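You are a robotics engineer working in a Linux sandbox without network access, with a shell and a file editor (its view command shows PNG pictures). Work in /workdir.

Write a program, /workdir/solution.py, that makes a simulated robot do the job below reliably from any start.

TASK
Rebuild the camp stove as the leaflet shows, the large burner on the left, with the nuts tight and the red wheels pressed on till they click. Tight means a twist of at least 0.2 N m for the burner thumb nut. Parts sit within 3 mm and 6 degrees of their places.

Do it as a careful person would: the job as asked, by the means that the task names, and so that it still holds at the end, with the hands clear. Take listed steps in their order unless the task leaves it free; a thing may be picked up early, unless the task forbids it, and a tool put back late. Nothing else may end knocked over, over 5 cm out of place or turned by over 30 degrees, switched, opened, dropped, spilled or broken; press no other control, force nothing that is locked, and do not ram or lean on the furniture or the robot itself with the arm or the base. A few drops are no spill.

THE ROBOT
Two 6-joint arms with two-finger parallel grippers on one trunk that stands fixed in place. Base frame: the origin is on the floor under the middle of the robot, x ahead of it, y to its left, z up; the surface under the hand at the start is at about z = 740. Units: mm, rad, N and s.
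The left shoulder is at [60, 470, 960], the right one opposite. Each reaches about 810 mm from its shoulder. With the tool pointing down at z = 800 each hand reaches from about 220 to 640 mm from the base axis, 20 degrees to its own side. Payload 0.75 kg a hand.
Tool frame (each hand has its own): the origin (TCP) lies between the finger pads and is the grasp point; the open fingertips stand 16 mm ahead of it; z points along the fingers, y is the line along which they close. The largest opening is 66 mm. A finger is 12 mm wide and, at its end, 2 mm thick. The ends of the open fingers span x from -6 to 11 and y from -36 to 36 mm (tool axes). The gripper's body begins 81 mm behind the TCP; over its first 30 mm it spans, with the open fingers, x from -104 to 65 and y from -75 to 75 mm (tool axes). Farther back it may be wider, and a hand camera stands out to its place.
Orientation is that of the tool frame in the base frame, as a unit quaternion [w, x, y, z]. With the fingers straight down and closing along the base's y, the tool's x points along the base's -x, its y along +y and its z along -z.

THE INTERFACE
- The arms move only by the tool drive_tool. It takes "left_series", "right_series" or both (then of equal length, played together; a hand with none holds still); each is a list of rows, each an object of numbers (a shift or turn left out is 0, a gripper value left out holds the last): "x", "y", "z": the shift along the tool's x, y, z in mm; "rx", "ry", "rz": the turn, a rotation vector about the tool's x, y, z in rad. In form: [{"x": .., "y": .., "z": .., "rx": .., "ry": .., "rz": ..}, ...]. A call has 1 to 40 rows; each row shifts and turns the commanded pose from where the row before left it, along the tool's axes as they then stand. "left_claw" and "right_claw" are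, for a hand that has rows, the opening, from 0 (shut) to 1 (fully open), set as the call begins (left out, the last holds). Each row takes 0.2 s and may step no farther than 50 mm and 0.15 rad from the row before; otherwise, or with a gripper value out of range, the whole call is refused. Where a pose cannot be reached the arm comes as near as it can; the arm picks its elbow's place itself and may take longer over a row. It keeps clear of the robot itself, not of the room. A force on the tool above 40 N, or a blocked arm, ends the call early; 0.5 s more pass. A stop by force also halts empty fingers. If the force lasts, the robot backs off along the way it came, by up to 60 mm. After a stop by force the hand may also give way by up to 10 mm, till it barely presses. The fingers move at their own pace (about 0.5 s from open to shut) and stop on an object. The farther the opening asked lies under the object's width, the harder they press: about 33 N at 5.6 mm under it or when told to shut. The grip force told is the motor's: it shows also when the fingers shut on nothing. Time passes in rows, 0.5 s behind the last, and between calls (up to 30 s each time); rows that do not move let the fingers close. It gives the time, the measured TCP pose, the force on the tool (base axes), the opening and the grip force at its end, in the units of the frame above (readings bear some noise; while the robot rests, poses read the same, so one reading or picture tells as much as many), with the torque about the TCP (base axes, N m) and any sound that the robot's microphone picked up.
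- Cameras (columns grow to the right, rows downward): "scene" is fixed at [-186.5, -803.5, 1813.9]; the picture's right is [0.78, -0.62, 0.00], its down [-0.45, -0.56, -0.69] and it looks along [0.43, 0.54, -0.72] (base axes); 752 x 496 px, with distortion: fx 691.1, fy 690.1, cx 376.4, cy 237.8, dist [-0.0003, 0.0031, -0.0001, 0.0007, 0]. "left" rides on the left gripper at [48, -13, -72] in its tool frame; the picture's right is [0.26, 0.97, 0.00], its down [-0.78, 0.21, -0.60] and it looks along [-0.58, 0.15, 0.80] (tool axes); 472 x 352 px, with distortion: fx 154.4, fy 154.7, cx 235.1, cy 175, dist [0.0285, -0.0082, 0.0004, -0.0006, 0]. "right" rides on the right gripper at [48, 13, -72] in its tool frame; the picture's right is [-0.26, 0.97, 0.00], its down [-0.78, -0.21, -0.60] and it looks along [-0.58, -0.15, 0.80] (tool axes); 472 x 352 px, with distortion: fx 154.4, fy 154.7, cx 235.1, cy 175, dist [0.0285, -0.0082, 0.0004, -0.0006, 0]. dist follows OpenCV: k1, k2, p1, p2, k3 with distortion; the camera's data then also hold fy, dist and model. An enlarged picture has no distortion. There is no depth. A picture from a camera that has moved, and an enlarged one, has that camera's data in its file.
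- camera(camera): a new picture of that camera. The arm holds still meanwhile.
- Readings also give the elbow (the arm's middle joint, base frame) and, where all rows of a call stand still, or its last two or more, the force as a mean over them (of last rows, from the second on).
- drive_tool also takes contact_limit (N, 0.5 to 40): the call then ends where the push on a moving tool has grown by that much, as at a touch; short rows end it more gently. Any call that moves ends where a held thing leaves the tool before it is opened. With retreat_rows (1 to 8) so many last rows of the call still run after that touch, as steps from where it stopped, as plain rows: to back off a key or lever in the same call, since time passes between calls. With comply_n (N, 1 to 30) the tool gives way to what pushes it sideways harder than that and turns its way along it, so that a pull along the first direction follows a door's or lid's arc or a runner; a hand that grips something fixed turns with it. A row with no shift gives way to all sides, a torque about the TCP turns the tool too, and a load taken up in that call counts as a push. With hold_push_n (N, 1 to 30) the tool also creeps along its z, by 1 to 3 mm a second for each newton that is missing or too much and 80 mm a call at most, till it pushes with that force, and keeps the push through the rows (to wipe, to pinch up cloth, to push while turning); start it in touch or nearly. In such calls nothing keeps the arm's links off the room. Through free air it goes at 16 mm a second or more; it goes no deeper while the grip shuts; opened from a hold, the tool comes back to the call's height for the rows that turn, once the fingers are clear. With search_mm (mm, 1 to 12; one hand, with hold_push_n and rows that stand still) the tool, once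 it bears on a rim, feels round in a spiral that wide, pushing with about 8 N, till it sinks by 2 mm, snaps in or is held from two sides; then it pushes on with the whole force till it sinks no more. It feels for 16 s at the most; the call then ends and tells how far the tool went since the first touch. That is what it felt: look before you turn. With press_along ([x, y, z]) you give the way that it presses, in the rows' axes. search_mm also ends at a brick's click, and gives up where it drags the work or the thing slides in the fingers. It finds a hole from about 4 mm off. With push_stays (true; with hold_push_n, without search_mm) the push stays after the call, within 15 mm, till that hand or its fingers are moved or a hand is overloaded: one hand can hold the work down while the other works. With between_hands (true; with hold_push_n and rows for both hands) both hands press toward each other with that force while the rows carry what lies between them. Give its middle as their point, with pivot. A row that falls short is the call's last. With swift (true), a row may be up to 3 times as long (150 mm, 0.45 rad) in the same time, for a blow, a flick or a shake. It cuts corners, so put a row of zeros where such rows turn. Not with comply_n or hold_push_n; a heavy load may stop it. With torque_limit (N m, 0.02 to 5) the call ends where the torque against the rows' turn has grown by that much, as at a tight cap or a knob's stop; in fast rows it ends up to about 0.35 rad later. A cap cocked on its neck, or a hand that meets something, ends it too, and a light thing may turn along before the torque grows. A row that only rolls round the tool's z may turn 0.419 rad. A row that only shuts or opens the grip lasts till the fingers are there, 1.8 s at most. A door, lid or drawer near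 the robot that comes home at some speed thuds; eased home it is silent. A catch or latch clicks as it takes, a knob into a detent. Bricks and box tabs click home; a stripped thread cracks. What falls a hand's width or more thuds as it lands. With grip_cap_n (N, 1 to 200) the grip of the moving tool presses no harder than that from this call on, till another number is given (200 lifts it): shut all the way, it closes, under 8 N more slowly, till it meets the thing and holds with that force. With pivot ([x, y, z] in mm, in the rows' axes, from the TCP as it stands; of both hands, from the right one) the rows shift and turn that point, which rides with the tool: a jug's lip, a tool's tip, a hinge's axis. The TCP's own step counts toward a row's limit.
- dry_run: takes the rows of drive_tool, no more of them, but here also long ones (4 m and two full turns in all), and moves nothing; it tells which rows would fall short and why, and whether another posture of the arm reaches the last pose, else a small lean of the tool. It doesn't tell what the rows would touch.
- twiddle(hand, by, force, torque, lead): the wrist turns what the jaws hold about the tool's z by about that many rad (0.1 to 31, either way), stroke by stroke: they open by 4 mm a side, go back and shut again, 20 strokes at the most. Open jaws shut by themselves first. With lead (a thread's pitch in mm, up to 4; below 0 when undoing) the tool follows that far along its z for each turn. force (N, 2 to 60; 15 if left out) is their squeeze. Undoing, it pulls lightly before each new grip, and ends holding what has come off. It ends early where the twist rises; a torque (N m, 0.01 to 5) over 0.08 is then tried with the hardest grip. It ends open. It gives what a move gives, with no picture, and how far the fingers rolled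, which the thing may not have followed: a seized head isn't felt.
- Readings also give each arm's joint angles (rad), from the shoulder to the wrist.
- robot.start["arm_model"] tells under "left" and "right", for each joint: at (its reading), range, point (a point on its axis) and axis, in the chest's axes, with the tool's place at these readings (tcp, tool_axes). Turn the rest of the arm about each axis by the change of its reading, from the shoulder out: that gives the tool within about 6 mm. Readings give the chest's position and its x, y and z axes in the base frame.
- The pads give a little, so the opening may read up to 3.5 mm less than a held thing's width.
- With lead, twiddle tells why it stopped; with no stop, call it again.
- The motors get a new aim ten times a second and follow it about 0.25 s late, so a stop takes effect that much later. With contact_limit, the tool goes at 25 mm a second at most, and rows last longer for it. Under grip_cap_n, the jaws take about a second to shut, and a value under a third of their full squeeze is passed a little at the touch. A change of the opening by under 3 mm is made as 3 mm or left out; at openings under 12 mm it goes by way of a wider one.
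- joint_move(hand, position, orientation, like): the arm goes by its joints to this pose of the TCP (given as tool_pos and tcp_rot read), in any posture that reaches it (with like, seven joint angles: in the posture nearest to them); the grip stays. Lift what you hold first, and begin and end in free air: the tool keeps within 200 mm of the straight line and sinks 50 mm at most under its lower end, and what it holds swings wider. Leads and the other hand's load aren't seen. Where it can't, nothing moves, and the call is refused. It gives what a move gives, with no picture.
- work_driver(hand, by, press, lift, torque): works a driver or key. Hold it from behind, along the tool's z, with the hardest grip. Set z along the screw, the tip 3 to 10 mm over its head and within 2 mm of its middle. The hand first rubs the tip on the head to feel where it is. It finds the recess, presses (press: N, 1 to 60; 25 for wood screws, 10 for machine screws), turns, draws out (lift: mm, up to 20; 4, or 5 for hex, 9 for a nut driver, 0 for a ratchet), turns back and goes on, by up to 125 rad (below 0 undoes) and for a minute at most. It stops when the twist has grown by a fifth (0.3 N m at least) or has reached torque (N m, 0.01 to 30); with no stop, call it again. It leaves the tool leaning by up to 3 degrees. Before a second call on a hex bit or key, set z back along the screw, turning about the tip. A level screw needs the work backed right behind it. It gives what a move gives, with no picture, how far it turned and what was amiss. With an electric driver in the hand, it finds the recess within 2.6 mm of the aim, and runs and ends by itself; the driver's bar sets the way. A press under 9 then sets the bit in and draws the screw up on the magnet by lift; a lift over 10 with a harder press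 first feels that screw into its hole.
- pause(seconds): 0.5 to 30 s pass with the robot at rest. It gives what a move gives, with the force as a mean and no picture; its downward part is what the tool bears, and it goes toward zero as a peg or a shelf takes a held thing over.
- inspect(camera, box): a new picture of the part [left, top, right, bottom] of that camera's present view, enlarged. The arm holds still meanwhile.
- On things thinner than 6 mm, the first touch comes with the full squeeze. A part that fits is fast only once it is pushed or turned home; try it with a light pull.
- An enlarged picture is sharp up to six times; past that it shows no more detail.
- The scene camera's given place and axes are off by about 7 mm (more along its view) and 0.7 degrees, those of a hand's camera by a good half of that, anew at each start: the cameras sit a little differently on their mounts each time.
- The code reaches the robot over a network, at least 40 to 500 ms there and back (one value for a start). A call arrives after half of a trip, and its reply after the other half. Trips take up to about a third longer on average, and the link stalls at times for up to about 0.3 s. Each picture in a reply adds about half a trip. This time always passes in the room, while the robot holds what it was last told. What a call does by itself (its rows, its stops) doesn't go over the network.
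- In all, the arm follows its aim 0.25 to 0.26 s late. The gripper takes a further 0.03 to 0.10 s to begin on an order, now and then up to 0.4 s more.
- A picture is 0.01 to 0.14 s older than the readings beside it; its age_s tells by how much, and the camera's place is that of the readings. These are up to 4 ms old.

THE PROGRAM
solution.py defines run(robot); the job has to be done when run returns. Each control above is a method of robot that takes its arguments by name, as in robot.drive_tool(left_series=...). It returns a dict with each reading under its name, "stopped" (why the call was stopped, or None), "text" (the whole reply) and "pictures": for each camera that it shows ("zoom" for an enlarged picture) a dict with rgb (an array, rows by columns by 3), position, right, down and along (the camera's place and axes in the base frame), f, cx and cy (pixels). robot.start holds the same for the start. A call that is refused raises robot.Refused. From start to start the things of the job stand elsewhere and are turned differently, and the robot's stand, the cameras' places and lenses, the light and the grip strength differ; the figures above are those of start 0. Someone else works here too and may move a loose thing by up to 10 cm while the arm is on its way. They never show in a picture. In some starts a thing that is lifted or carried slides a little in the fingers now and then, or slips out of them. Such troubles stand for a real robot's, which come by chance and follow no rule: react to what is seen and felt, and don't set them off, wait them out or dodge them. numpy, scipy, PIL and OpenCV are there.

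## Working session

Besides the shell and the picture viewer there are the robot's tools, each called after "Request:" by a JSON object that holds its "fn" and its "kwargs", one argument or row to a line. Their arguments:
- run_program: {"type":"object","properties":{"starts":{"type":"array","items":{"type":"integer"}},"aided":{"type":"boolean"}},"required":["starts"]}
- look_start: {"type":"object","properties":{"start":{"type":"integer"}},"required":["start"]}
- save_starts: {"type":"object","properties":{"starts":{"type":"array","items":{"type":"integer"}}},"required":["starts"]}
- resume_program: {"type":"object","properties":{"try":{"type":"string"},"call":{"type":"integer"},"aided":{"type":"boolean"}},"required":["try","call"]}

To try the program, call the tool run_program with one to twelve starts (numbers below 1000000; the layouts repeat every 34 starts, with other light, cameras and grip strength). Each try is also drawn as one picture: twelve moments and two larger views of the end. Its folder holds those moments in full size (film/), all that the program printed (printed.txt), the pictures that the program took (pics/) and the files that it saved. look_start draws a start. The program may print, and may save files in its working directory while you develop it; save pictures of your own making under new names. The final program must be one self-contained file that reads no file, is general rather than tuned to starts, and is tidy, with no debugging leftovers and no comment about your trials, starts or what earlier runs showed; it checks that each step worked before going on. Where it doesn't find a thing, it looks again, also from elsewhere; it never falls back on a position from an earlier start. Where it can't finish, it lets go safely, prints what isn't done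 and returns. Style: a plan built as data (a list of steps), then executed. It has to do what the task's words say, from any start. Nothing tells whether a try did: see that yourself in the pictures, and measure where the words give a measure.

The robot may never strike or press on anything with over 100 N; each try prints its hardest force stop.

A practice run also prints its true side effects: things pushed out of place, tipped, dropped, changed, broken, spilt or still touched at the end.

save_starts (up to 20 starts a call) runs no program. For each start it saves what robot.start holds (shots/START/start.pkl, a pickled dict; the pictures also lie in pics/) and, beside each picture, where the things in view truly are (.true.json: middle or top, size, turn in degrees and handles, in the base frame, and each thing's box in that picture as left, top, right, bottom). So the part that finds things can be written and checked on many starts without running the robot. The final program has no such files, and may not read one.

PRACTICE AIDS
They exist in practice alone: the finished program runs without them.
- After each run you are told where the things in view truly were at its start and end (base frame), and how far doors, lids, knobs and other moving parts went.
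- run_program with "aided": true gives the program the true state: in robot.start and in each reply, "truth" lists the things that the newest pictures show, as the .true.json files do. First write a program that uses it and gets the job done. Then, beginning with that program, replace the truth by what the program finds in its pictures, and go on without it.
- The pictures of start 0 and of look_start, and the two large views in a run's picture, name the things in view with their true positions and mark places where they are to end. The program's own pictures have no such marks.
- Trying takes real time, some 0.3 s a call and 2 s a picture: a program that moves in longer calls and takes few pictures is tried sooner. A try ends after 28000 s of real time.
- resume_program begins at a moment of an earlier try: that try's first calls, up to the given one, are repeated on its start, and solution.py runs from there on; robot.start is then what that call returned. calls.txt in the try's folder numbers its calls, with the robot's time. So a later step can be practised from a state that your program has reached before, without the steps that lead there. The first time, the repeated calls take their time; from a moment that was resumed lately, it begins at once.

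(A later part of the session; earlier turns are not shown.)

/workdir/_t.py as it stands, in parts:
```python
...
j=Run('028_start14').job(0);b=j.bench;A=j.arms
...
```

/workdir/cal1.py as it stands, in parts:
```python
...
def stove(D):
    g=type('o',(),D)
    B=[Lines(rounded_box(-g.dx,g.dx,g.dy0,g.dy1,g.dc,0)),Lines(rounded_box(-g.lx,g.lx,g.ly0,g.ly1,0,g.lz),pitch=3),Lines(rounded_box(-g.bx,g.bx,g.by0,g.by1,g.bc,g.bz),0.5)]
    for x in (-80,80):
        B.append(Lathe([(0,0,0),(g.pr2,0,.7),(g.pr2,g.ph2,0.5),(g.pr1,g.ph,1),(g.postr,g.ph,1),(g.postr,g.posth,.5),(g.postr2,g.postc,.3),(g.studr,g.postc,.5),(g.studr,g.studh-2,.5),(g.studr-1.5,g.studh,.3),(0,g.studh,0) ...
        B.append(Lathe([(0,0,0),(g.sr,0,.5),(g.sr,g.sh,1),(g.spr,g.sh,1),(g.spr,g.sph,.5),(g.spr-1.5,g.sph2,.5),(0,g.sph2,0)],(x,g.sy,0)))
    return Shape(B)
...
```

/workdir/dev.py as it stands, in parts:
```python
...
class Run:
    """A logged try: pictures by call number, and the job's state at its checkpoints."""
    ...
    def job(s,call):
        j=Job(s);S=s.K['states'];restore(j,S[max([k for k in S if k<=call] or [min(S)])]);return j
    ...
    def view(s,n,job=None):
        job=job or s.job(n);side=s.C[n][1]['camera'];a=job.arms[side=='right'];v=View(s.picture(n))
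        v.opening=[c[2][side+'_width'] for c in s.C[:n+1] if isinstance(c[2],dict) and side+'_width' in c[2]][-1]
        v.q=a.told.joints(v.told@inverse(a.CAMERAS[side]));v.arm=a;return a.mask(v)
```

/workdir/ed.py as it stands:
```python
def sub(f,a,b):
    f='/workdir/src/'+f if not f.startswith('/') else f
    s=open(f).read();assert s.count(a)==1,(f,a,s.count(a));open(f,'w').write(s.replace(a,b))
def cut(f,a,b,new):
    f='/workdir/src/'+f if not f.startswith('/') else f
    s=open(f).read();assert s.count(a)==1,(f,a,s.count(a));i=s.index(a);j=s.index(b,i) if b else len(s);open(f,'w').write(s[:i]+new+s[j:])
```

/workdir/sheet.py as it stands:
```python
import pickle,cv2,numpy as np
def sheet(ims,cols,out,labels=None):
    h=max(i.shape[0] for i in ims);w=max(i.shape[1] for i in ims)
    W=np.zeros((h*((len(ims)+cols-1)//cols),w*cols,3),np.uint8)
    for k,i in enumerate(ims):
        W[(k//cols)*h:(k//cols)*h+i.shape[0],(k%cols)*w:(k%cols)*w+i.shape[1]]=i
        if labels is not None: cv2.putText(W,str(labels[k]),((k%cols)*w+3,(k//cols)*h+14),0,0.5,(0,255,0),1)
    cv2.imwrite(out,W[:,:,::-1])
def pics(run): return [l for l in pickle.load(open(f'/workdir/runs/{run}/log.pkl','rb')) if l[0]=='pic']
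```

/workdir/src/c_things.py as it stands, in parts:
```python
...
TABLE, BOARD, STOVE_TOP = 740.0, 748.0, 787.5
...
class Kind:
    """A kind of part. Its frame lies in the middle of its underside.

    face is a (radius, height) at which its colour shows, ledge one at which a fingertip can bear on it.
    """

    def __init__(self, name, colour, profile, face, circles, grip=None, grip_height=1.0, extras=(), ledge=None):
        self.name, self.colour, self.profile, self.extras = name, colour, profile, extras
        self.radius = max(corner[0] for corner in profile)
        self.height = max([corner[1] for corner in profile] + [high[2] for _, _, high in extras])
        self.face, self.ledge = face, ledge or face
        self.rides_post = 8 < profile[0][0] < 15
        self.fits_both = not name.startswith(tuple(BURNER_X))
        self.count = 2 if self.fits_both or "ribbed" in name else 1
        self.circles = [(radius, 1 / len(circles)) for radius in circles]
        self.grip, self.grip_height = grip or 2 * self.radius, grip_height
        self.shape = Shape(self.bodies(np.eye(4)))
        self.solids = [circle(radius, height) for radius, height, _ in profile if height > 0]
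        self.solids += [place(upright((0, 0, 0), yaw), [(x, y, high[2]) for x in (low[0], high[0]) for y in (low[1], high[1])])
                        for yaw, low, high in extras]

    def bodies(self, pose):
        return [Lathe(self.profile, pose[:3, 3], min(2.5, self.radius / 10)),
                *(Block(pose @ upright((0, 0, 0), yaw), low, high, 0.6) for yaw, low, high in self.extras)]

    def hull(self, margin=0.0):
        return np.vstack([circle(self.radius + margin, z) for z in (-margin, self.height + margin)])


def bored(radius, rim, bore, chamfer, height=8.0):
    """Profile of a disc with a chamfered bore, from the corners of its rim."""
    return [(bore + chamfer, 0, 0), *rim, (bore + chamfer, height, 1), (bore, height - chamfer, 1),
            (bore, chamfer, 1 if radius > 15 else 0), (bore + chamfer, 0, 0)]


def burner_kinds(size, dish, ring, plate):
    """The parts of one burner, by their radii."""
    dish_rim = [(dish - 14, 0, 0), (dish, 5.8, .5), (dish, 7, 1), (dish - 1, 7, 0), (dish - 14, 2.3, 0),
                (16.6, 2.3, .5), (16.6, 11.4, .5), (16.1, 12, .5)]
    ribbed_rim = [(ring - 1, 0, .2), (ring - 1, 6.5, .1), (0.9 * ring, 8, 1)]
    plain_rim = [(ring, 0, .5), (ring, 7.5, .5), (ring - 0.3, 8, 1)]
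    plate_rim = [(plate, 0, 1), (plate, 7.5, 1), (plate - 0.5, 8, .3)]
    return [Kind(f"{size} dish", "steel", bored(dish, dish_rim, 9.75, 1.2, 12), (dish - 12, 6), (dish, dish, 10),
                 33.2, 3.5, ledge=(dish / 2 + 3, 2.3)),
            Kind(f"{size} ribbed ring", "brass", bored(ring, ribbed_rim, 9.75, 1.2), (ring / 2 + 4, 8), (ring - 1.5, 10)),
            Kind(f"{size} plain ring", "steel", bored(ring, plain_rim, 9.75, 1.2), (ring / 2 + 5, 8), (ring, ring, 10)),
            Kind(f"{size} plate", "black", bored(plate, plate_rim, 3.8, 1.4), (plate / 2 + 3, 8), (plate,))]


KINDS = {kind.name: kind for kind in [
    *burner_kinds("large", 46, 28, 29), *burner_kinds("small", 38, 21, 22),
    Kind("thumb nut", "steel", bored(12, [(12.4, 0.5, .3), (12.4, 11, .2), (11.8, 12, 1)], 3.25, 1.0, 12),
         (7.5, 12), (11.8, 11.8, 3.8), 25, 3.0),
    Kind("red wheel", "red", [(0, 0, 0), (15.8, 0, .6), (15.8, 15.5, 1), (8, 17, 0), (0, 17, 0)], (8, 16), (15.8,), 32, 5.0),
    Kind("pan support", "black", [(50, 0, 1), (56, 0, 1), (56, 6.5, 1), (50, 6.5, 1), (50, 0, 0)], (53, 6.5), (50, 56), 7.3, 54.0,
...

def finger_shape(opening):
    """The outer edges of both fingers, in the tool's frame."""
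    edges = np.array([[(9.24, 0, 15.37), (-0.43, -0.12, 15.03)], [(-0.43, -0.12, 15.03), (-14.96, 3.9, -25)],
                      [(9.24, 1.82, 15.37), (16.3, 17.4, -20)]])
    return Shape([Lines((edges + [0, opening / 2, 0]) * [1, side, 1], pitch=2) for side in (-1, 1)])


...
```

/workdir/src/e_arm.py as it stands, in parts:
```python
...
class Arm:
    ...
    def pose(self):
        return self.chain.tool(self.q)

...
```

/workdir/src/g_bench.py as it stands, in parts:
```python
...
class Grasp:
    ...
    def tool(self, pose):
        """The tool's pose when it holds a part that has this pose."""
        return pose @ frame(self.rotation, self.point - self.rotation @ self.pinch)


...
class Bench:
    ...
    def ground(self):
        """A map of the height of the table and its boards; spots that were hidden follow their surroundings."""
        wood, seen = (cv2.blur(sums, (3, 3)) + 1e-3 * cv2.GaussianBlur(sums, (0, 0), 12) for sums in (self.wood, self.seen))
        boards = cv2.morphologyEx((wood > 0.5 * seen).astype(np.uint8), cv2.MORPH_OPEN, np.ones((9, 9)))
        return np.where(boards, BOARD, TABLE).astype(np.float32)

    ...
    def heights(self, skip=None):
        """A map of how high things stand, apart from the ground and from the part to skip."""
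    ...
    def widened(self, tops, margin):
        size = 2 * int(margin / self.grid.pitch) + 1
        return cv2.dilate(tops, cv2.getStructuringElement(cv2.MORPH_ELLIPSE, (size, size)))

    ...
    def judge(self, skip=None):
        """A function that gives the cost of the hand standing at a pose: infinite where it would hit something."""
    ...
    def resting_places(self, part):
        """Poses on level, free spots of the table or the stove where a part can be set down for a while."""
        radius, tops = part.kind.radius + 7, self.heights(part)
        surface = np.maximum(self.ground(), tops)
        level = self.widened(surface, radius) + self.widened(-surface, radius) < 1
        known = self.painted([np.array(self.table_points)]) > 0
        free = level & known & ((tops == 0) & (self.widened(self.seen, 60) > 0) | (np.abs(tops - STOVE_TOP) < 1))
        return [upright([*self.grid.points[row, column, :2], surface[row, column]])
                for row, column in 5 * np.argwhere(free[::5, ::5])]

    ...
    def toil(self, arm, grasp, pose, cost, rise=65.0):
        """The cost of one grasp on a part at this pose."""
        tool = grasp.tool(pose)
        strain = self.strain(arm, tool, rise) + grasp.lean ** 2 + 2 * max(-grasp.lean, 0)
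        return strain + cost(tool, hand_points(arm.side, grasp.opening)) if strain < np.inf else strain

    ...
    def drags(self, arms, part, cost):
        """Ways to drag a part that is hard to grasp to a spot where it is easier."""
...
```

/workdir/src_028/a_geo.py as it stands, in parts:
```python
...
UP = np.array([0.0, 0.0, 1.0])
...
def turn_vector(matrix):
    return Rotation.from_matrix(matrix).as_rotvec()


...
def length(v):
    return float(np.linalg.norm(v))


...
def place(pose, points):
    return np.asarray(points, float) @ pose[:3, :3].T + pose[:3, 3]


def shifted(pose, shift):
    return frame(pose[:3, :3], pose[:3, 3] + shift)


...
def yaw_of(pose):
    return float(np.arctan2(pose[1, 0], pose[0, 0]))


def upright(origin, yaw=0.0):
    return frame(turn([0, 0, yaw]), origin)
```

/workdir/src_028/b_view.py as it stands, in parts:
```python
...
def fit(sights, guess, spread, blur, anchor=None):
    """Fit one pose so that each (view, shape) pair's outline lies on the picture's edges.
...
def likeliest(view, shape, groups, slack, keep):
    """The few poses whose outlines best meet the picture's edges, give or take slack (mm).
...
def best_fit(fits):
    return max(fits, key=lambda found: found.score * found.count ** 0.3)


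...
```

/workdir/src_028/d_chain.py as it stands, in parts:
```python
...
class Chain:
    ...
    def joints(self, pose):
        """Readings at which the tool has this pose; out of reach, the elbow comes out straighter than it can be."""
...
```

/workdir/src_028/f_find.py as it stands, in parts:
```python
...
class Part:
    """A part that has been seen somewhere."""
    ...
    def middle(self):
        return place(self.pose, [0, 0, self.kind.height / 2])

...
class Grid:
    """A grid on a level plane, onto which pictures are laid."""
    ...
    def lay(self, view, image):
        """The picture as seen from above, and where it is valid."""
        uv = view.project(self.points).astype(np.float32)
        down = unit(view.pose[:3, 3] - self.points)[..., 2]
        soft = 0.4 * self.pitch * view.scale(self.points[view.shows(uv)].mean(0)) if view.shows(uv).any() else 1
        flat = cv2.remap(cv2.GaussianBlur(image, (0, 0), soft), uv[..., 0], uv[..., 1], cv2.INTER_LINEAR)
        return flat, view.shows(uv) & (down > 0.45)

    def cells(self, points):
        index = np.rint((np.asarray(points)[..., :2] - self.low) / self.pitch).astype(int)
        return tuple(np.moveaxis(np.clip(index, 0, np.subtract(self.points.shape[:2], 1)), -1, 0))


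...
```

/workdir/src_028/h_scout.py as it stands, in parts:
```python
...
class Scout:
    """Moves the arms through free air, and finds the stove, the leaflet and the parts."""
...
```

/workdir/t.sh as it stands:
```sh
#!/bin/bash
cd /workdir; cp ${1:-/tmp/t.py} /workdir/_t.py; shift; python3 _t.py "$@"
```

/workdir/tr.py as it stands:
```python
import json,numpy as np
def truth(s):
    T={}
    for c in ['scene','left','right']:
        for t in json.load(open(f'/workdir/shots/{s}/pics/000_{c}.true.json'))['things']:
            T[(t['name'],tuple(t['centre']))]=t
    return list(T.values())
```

View /workdir/pics/a.png

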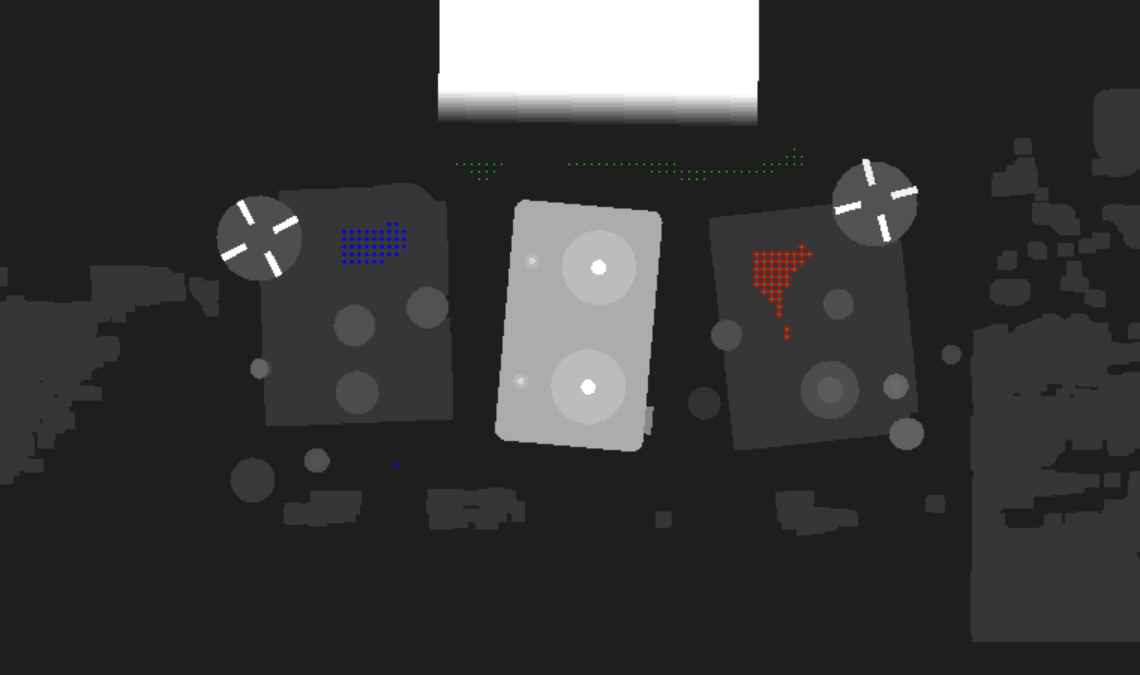

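```bash
cd /workdir && cat > /tmp/t.py <<'E'
from dev import *
print([t['name'] for t in truth(14)])
ims=[]
for s in (14,15,18,21,22,24):
    R=Run(f'028_start{s}');j=R.job(0);b=j.bench
    S=min(R.K['states']);acc=np.zeros(b.wood.shape+(3,));W=np.zeros(b.wood.shape)
    g=Grid((0,-900),(1100,900),TABLE,3.0);acc=np.zeros(g.points.shape);W=np.zeros(g.points.shape[:2])
    for n in R.F:
        if n>S or R.C[n][1]['camera']=='scene' or R.C[n][1].get('box')==Scout.FINGER_BOX: continue
        v=R.view(n,j);c,val=g.lay(v,v.rgb.astype(np.float32));w=val*(300/np.linalg.norm(g.points-v.pose[:3,3],axis=2))**4
        acc+=w[...,None]*c;W+=w
    im=(acc/(W[...,None]+1e-9)).astype(np.uint8)
    cv2.polylines(im,[cv2.convexHull(np.array([g.cells(p)[::-1] for p in b.table_points],np.int32))],True,(255,0,0))
    for x in (200,300,400): im[g.cells([x,0])[0],::8]=(0,255,0)
    ims.append(im[::-1,::-1,::-1])
cv2.imwrite('pics/a.png',np.vstack([np.hstack(ims[k:k+2]) for k in (0,2,4)]))
E
./t.sh
```

```text
['stove body', 'large burner dish', 'large ribbed ring', 'large plain ring', 'large ribbed ring', 'large burner plate', 'pan support', 'small burner dish', 'small ribbed ring', 'small plain ring', 'small ribbed ring', 'small burner plate', 'pan support', 'burner thumb nut', 'gas control wheel', 'burner thumb nut']
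```

View /workdir/pics/a.png

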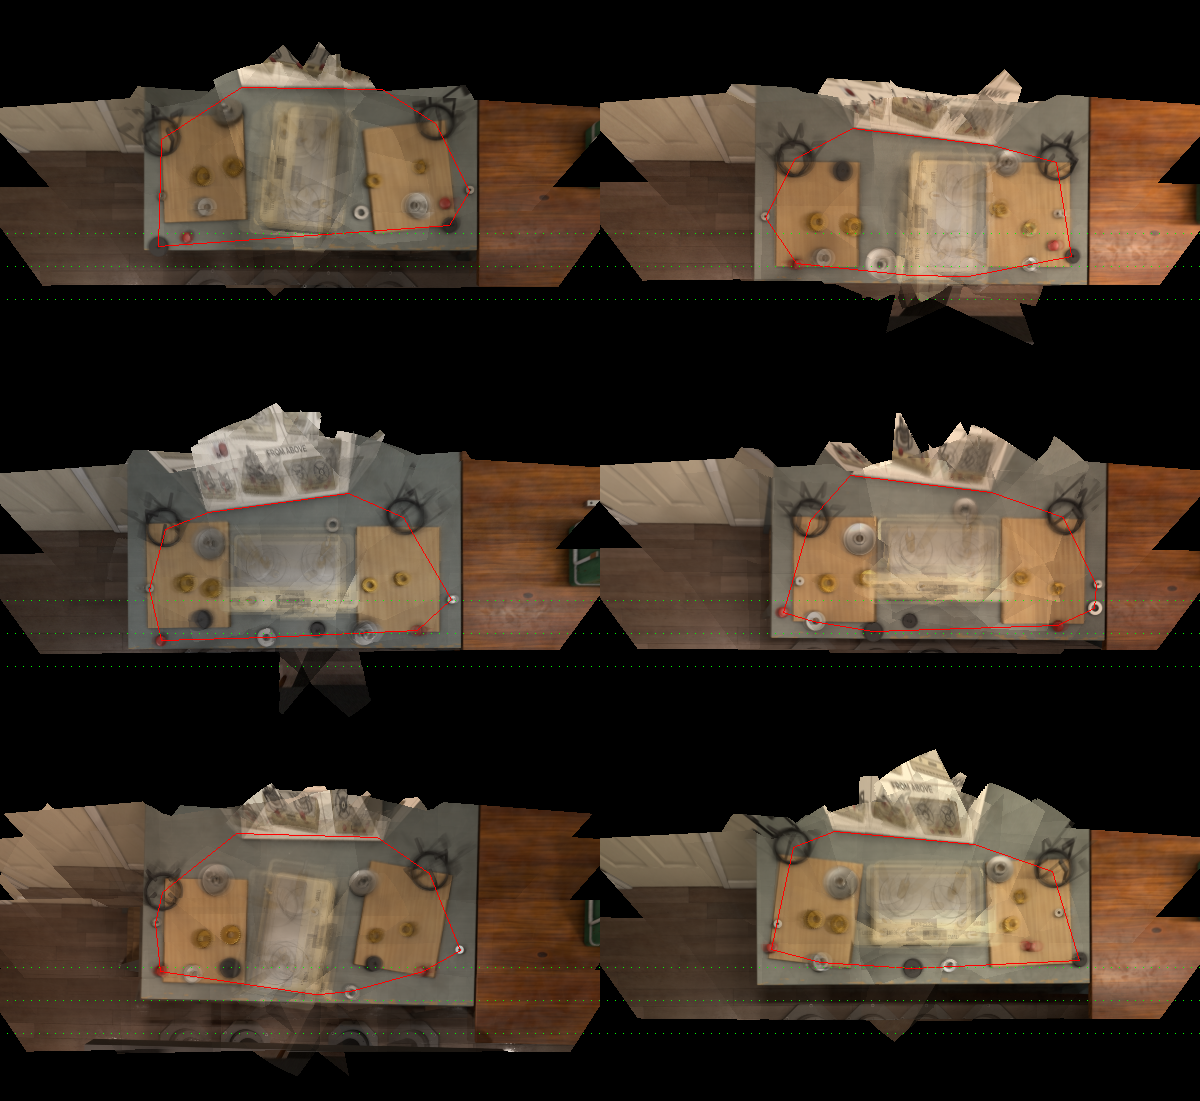

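```bash
cd /workdir && cat > _e.py <<'E'
from ed import *
sub('g_bench.py','''        radius, tops = part.kind.radius + 7, self.heights(part)
        surface = np.maximum(self.ground(), tops)
        level = self.widened(surface, radius) + self.widened(-surface, radius) < 1
''','''        tops = self.heights(part)
        surface = np.maximum(self.ground(), tops)
        level = self.widened(surface, part.kind.radius + 7) + self.widened(-surface, part.kind.foot + 5) < 1
''')
sub('c_things.py','''        self.height = max(''','''        self.foot = max(corner[0] for corner in profile if corner[1] < 1)
        self.height = max(''')
E
python3 _e.py; python3 treal.py 028_start14; cat tplan2.py
cat > /tmp/t.py <<'E'
from dev import *
j=Run('028_start14').job(0);b=j.bench;A=j.arms
k=KINDS['large dish'];p=[p for p in b.loose if p.kind is k][0];T=b.stove@upright([-80,0,5.4])
for d in (0,5,12,20):
    q=Part(k,shifted(p.pose,[d,0,0]));b.loose.remove(p);b.loose.append(q);c=b.judge(q)
    for o in sorted(b.drags(A,q,c),key=lambda o:o[0])[:2]:
        g=o[3];print(d,round(o[0],1),g.near_side,round(g.lean,2),round(g.cost,1),o[4][:3,3],A[0].chain.joints(g.tool(shifted(upright(q.pose[:3,3]),-4*UP))))
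    b.loose.remove(q);b.loose.append(p)
E
./t.sh
```

```text
028_start14 61 l70D(l dish 18)>l62(l dish 17)>r80 r30 l0>r90 r30 l0(l plain ring 15)>r90 r70 l15(l ribbed ring 15)>r90 r30 l0(l plate 15)>r80 r-30 r80 l42 r70 l30 r62>l80 l15
from tplan import *
import treal
for n in range(34):
    r,A,b=setup(n);treal.plan(A,b,n)
0 11.4 True 0.7 2.6 [710.   240.   747.78] [-0.33  1.15  0.8  -0.16  0.52  0.25]
0 11.5 False 0.9 6.4 [700.   220.   747.78] [-0.29  1.2   0.78 -0.78  0.43  1.65]
5 11.7 True 0.7 3.5 [690.   200.   747.78] [-0.39  1.18  0.75  0.18  0.54 -0.24]
5 12.5 True 0.75 3.4 [710.   260.   747.78] [-0.3   1.17  0.8  -0.37  0.49  0.54]
```

```bash
cd /workdir && for f in src/*.py; do awk -v f=$f 'length>120 && !/#dev$/ {print f":"NR": "$0}' $f; done; (time python3 tplan2.py) 2>&1 | tail -40
```

```text
src/c_things.py:40:         self.solids += [place(upright((0, 0, 0), yaw), [(x, y, high[2]) for x in (low[0], high[0]) for y in (low[1], high[1])])
src/c_things.py:66:             Kind(f"{size} ribbed ring", "brass", bored(ring, ribbed_rim, 9.75, 1.2), (ring / 2 + 4, 8), (ring - 1.5, 10)),
src/c_things.py:75:     Kind("red wheel", "red", [(0, 0, 0), (15.8, 0, .6), (15.8, 15.5, 1), (8, 17, 0), (0, 17, 0)], (8, 16), (15.8,), 32, 5.0),
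src/c_things.py:76:     Kind("pan support", "black", [(50, 0, 1), (56, 0, 1), (56, 6.5, 1), (50, 6.5, 1), (50, 0, 0)], (53, 6.5), (50, 56), 7.3, 54.0,
src/d_chain.py:62:         return np.array([np.r_[m[:3, 3] - here[:3, 3], turn_vector(m[:3, :3] @ here[:3, :3].T)] for m in moved]).T / 1e-5
src/g_bench.py:101:         wood, seen = (cv2.blur(sums, (3, 3)) + 1e-3 * cv2.GaussianBlur(sums, (0, 0), 12) for sums in (self.wood, self.seen))
src/g_bench.py:138:             points, swing = np.vstack([points, load]), np.r_[swing, 0.35 * np.linalg.norm(load - arm.grasp.pinch, axis=1)]
src/g_bench.py:177:         failed = sum(length((tool - pose)[:2, 3]) < 40 and length((tool - pose)[:3, :3]) < 0.35 for pose in self.shunned)
src/g_bench.py:178:         return 4 * (np.maximum(1 - room / [.2, .15, .35, .5, .3, .5], 0) ** 2).sum() + 0.15 * q[0, 5] ** 2 + 1.5 * failed
src/g_bench.py:229:         least_pick, least_put = (min([grasp.cost for grasp in found.values()], default=np.inf) for found in (picks, puts))
src/g_bench.py:284:                 toil = [max(self.toil(arm, poke, shifted(stage, -4 * UP), cost) for stage in stages) + 2 * poke.near_side
src/h_scout.py:86:         self.bench.stove = upright(eye + (middle - eye) * (STOVE_TOP - eye[2]) / (middle[2] - eye[2]), yaw_of(best.pose))
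src/i_job.py:97:             swung = best_fit([fit(sight, guess, spread, 2.5) for guess in likeliest(view, load.kind.shape, groups, 2, 8)])
0 8 l0 r62 l0 r30 l0 r50 l0 r30 l-15 r30 l0 r30 l0 r15 l0 -
1 21 l30>r15 r0 r70 r0 l0>r15 r-15 l0>r15 r0 r30 r0 r15 l56 r0 l50 l62 -
2 5 l15 r30 l0 r15 l0 r15 l0 r15 l0 r15 r70 - l0 r0 l0 r-15
3 5 l15 r0 l15 r0 l15 r0 l15 r0 l15 r0 r56 - l15 r0 l0 r-15
4 8 l50 r0 l50 r0 l50 r0 l50 r0 r30 r0 l50 r0 l42 r0 l30 -
5 7 l30 r15 l30 r15 l42 r30 l42 r30 l42 r30 l42 r30 l30 r30 l0 -
6 24 l42 r50>l62 l15 r15>l62 l15 l70 l15 r0>l70 l15 r0>l70 r42 l70 r30 l56 l-15>r30 -
7 5 l15 r0 l15 r0 l15 r0 l15 r0 l15 r62 l15 r0 l15 r0 l15 -
8 5 l15 r30 l15 r30 l15 r30 l30 r30 l15 r42 l15 - l15 r30 l0 r15
9 5 l15 r42 l15 r0 l15 r0 l15 r0 l15 r0 l15 r0 l15 r0 l0 -
10 22 l15>r80 r30 l0>r80 r30 l0>r80 r50 l90 r30 l90 r42 r80 l30 l80 r30 l62 -
11 10 l15 r80D(s dish 16)>r30 l15 r30 l15 r30 l15 r30 l15 r42 l30 r42 l15 r30 l15 -
12 8 l30 r30 l30 r0 l30 r-15 l30 r0 r70 r0 l30 r0 l15 r0 l15 -
13 8 l50 r0 l50 r0 l50 r0 l50 r0 r30 r-15 l50 r0 l42 r0 l30 -
14 49 l80(l dish 20)>r80 r30 l0>r80 r30 l0>r80 r30 l15>r80 r30 l0(l plate 13)>r80 r30 r80 l42 r70 l30 l70 -
15 20 r0 r0 r62 r0 l0>r0 r-15 l0>r0 r0 l15>r0 r0 r0 l62 r0 l50 l62 -
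16 8 l50 r30 l50 r0 l50 r0 l50 r15 r50 r15 l50 r15 l42 r15 l15 -
17 8 l30 r0 l30 r0 l30 r0 l30 r0 l30 r0 l42 r0 l30 r0 l0 -
18 10 l0 r15 l0 r15 l0 r55D>r42 l0 r15 l0 r15 l0 r15 l0 r15 l-15 -
19 8 l62 r0 l50 r0 l50 r0 l50 r15 r50 r15 l50 r15 l42 r0 l15 -
20 7 l30 r30 l30 r15 l30 r15 l30 r15 l30 r30 l42 r30 l30 r15 l0 -
21 11 l42 r60D(s dish 14)>r50 l50 r0 l50 r0 l50 r15 r50 r15 l50 r15 l42 r15 l15 -
22 5 l30 r70 l0 r70 l0 l56 l0 r70 l0 r80 r30 l56 l0 r56 l30 -
23 6 l15 r15 l15 r0 l56 r0 l15 r0 l15 r42 r56 - l15 r0 l0 r-15
24 7 l62 r42 l62 r30 l62 r30 l70 r30 l70 r30 l70 r30 l62 r15 l30 -
25 7 l70 r70 l70 r70 l70 r70 l70 r70 l70 l50 l70 r70 l62 r56 l50 -
26 6 l56 r42 l0 r42 l0 r42 l0 r42 l0 r42 l0 r42 l0 r30 l30 -
27 5 l62 r0 l62 r0 r42 r0 l62 r0 r42 r0 r50 r0 l50 r0 r42 -
28 8 l65D(l dish 14)>l42 r42 l15 r0 l15 r30 l15 r0 l15 r0 l15 r15 l42 r0 l15 -
29 8 l15 r70 l15 r70 l15 r70 l15 r70 l30 r80 r30 l70 r15 l56 l-15>r30 -
30 12 l80 r30 l70 r30 r42 r42 l80 r30 l0>r0 r30 l80 r30 l62 r15 l0>r15 -
31 5 l70 r30 l80 r15 l80 r50 l80 r15 l80 r15 l80 r15 r62 l30 l42 -
32 5 l15 r70 l15 r0 l15 r0 l15 r0 l15 r15 l15 r0 l15 r0 l15 -
33 5 l62 r0 l62 r0 l62 r-15 l62 r0 l62 r0 r42 l15 r30 l0 l30 -

real	5m41.367s
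user	5m40.676s
sys	0m0.167s
```

```bash
cd /workdir && cat > _e.py <<'E'
from ed import *
sub('c_things.py','''        self.solids += [place(upright((0, 0, 0), yaw), [(x, y, high[2]) for x in (low[0], high[0]) for y in (low[1], high[1])])
                        for yaw, low, high in extras]
''','''        self.solids += [place(upright((0, 0, 0), yaw), [(x, y, top) for x in (x0, x1) for y in (y0, y1)])
                        for yaw, (x0, y0, _), (x1, y1, top) in extras]
''')
cut('c_things.py','''    return [Kind(f"{size} dish"''','def finger_shape','''    return [Kind(f"{size} dish", "steel", bored(dish, dish_rim, 9.75, 1.2, 12), face=(dish - 12, 6),
                 circles=(dish, dish, 10), grip=33.2, grip_height=3.5, ledge=(dish / 2 + 3, 2.3)),
            Kind(f"{size} ribbed ring", "brass", bored(ring, ribbed_rim, 9.75, 1.2), face=(ring / 2 + 4, 8),
                 circles=(ring - 1.5, 10)),
            Kind(f"{size} plain ring", "steel", bored(ring, plain_rim, 9.75, 1.2), face=(ring / 2 + 5, 8),
                 circles=(ring, ring, 10)),
            Kind(f"{size} plate", "black", bored(plate, plate_rim, 3.8, 1.4), face=(plate / 2 + 3, 8),
                 circles=(plate,))]


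NUT_RIM = [(12.4, 0.5, .3), (12.4, 11, .2), (11.8, 12, 1)]
WHEEL = [(0, 0, 0), (15.8, 0, .6), (15.8, 15.5, 1), (8, 17, 0), (0, 17, 0)]
SUPPORT_RING = [(50, 0, 1), (56, 0, 1), (56, 6.5, 1), (50, 6.5, 1), (50, 0, 0)]
SUPPORT_ARM = [((50.9, -3.7, 0), (55.7, 3.7, 66)), ((22.3, -3.7, 55.3), (55.7, 3.7, 66))]
KINDS = {kind.name: kind for kind in [
    *burner_kinds("large", 46, 28, 29), *burner_kinds("small", 38, 21, 22),
    Kind("thumb nut", "steel", bored(12, NUT_RIM, 3.25, 1.0, 12), face=(7.5, 12), circles=(11.8, 11.8, 3.8),
         grip=25, grip_height=3.0),
    Kind("red wheel", "red", WHEEL, face=(8, 16), circles=(15.8,), grip=32, grip_height=5.0),
    Kind("pan support", "black", SUPPORT_RING, face=(53, 6.5), circles=(50, 56), grip=7.3, grip_height=54.0,
         extras=[(k * np.pi / 2, low, high) for k in range(4) for low, high in SUPPORT_ARM])]}


''')
sub('c_things.py','''    face is a (radius, height) at which its colour shows, ledge one at which a fingertip can bear on it.
''','''    face is a (radius, height) at which its colour shows, ledge one at which a fingertip can bear on it;
    circles are the radii seen from above, grip the width between the fingers, extras boxes on the turned body.
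''')
sub('d_chain.py','''        return np.array([np.r_[m[:3, 3] - here[:3, 3], turn_vector(m[:3, :3] @ here[:3, :3].T)] for m in moved]).T / 1e-5''','''        steps = [np.r_[pose[:3, 3] - here[:3, 3], turn_vector(pose[:3, :3] @ here[:3, :3].T)] for pose in moved]
        return np.array(steps).T / 1e-5''')
sub('g_bench.py','''        wood, seen = (cv2.blur(sums, (3, 3)) + 1e-3 * cv2.GaussianBlur(sums, (0, 0), 12) for sums in (self.wood, self.seen))
''','''        wood, seen = (cv2.blur(sums, (3, 3)) + 1e-3 * cv2.GaussianBlur(sums, (0, 0), 12)
                      for sums in (self.wood, self.seen))
''')
sub('g_bench.py','''            points, swing = np.vstack([points, load]), np.r_[swing, 0.35 * np.linalg.norm(load - arm.grasp.pinch, axis=1)]
''','''            points = np.vstack([points, load])
            swing = np.r_[swing, 0.35 * np.linalg.norm(load - arm.grasp.pinch, axis=1)]
''')
sub('g_bench.py','''        failed = sum(length((tool - pose)[:2, 3]) < 40 and length((tool - pose)[:3, :3]) < 0.35 for pose in self.shunned)
        return 4 * (np.maximum(1 - room / [.2, .15, .35, .5, .3, .5], 0) ** 2).sum() + 0.15 * q[0, 5] ** 2 + 1.5 * failed
''','''        cramped = (np.maximum(1 - room / [.2, .15, .35, .5, .3, .5], 0) ** 2).sum()
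        failed = sum(length((tool - pose)[:2, 3]) < 40 and length((tool - pose)[:3, :3]) < 0.35
                     for pose in self.shunned)
        return 4 * cramped + 0.15 * q[0, 5] ** 2 + 1.5 * failed
''')
sub('g_bench.py','''        least_pick, least_put = (min([grasp.cost for grasp in found.values()], default=np.inf) for found in (picks, puts))
''','''        least_pick, least_put = (min([grasp.cost for grasp in found.values()], default=np.inf)
                                 for found in (picks, puts))
''')
sub('g_bench.py','''                toil = [max(self.toil(arm, poke, shifted(stage, -4 * UP), cost) for stage in stages) + 2 * poke.near_side
                        for poke in pokes]
''','''                toil = [max(self.toil(arm, poke, shifted(stage, -4 * UP), cost) for stage in stages)
                        + 2 * poke.near_side for poke in pokes]
''')
sub('h_scout.py','''        self.bench.stove = upright(eye + (middle - eye) * (STOVE_TOP - eye[2]) / (middle[2] - eye[2]), yaw_of(best.pose))
''','''        middle = eye + (middle - eye) * (STOVE_TOP - eye[2]) / (middle[2] - eye[2])
        self.bench.stove = upright(middle, yaw_of(best.pose))
''')
sub('i_job.py','''            swung = best_fit([fit(sight, guess, spread, 2.5) for guess in likeliest(view, load.kind.shape, groups, 2, 8)])
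''','''            guesses = likeliest(view, load.kind.shape, groups, 2, 8)
            swung = best_fit([fit(sight, guess, spread, 2.5) for guess in guesses])
''')
E
python3 _e.py; for f in src/*.py; do awk -v f=$f 'length>120 && !/#dev$/ {print f":"NR": "$0}' $f; done; python3 build.py dev && python3 treal.py 028_start15
```

```text
2051 lines
028_start15 20 r0 r0 r62 r0 l0>r0 r-15 l0>r0 r0 l15>r0 r0 r0 l62 r0 l50 l62 r0
```

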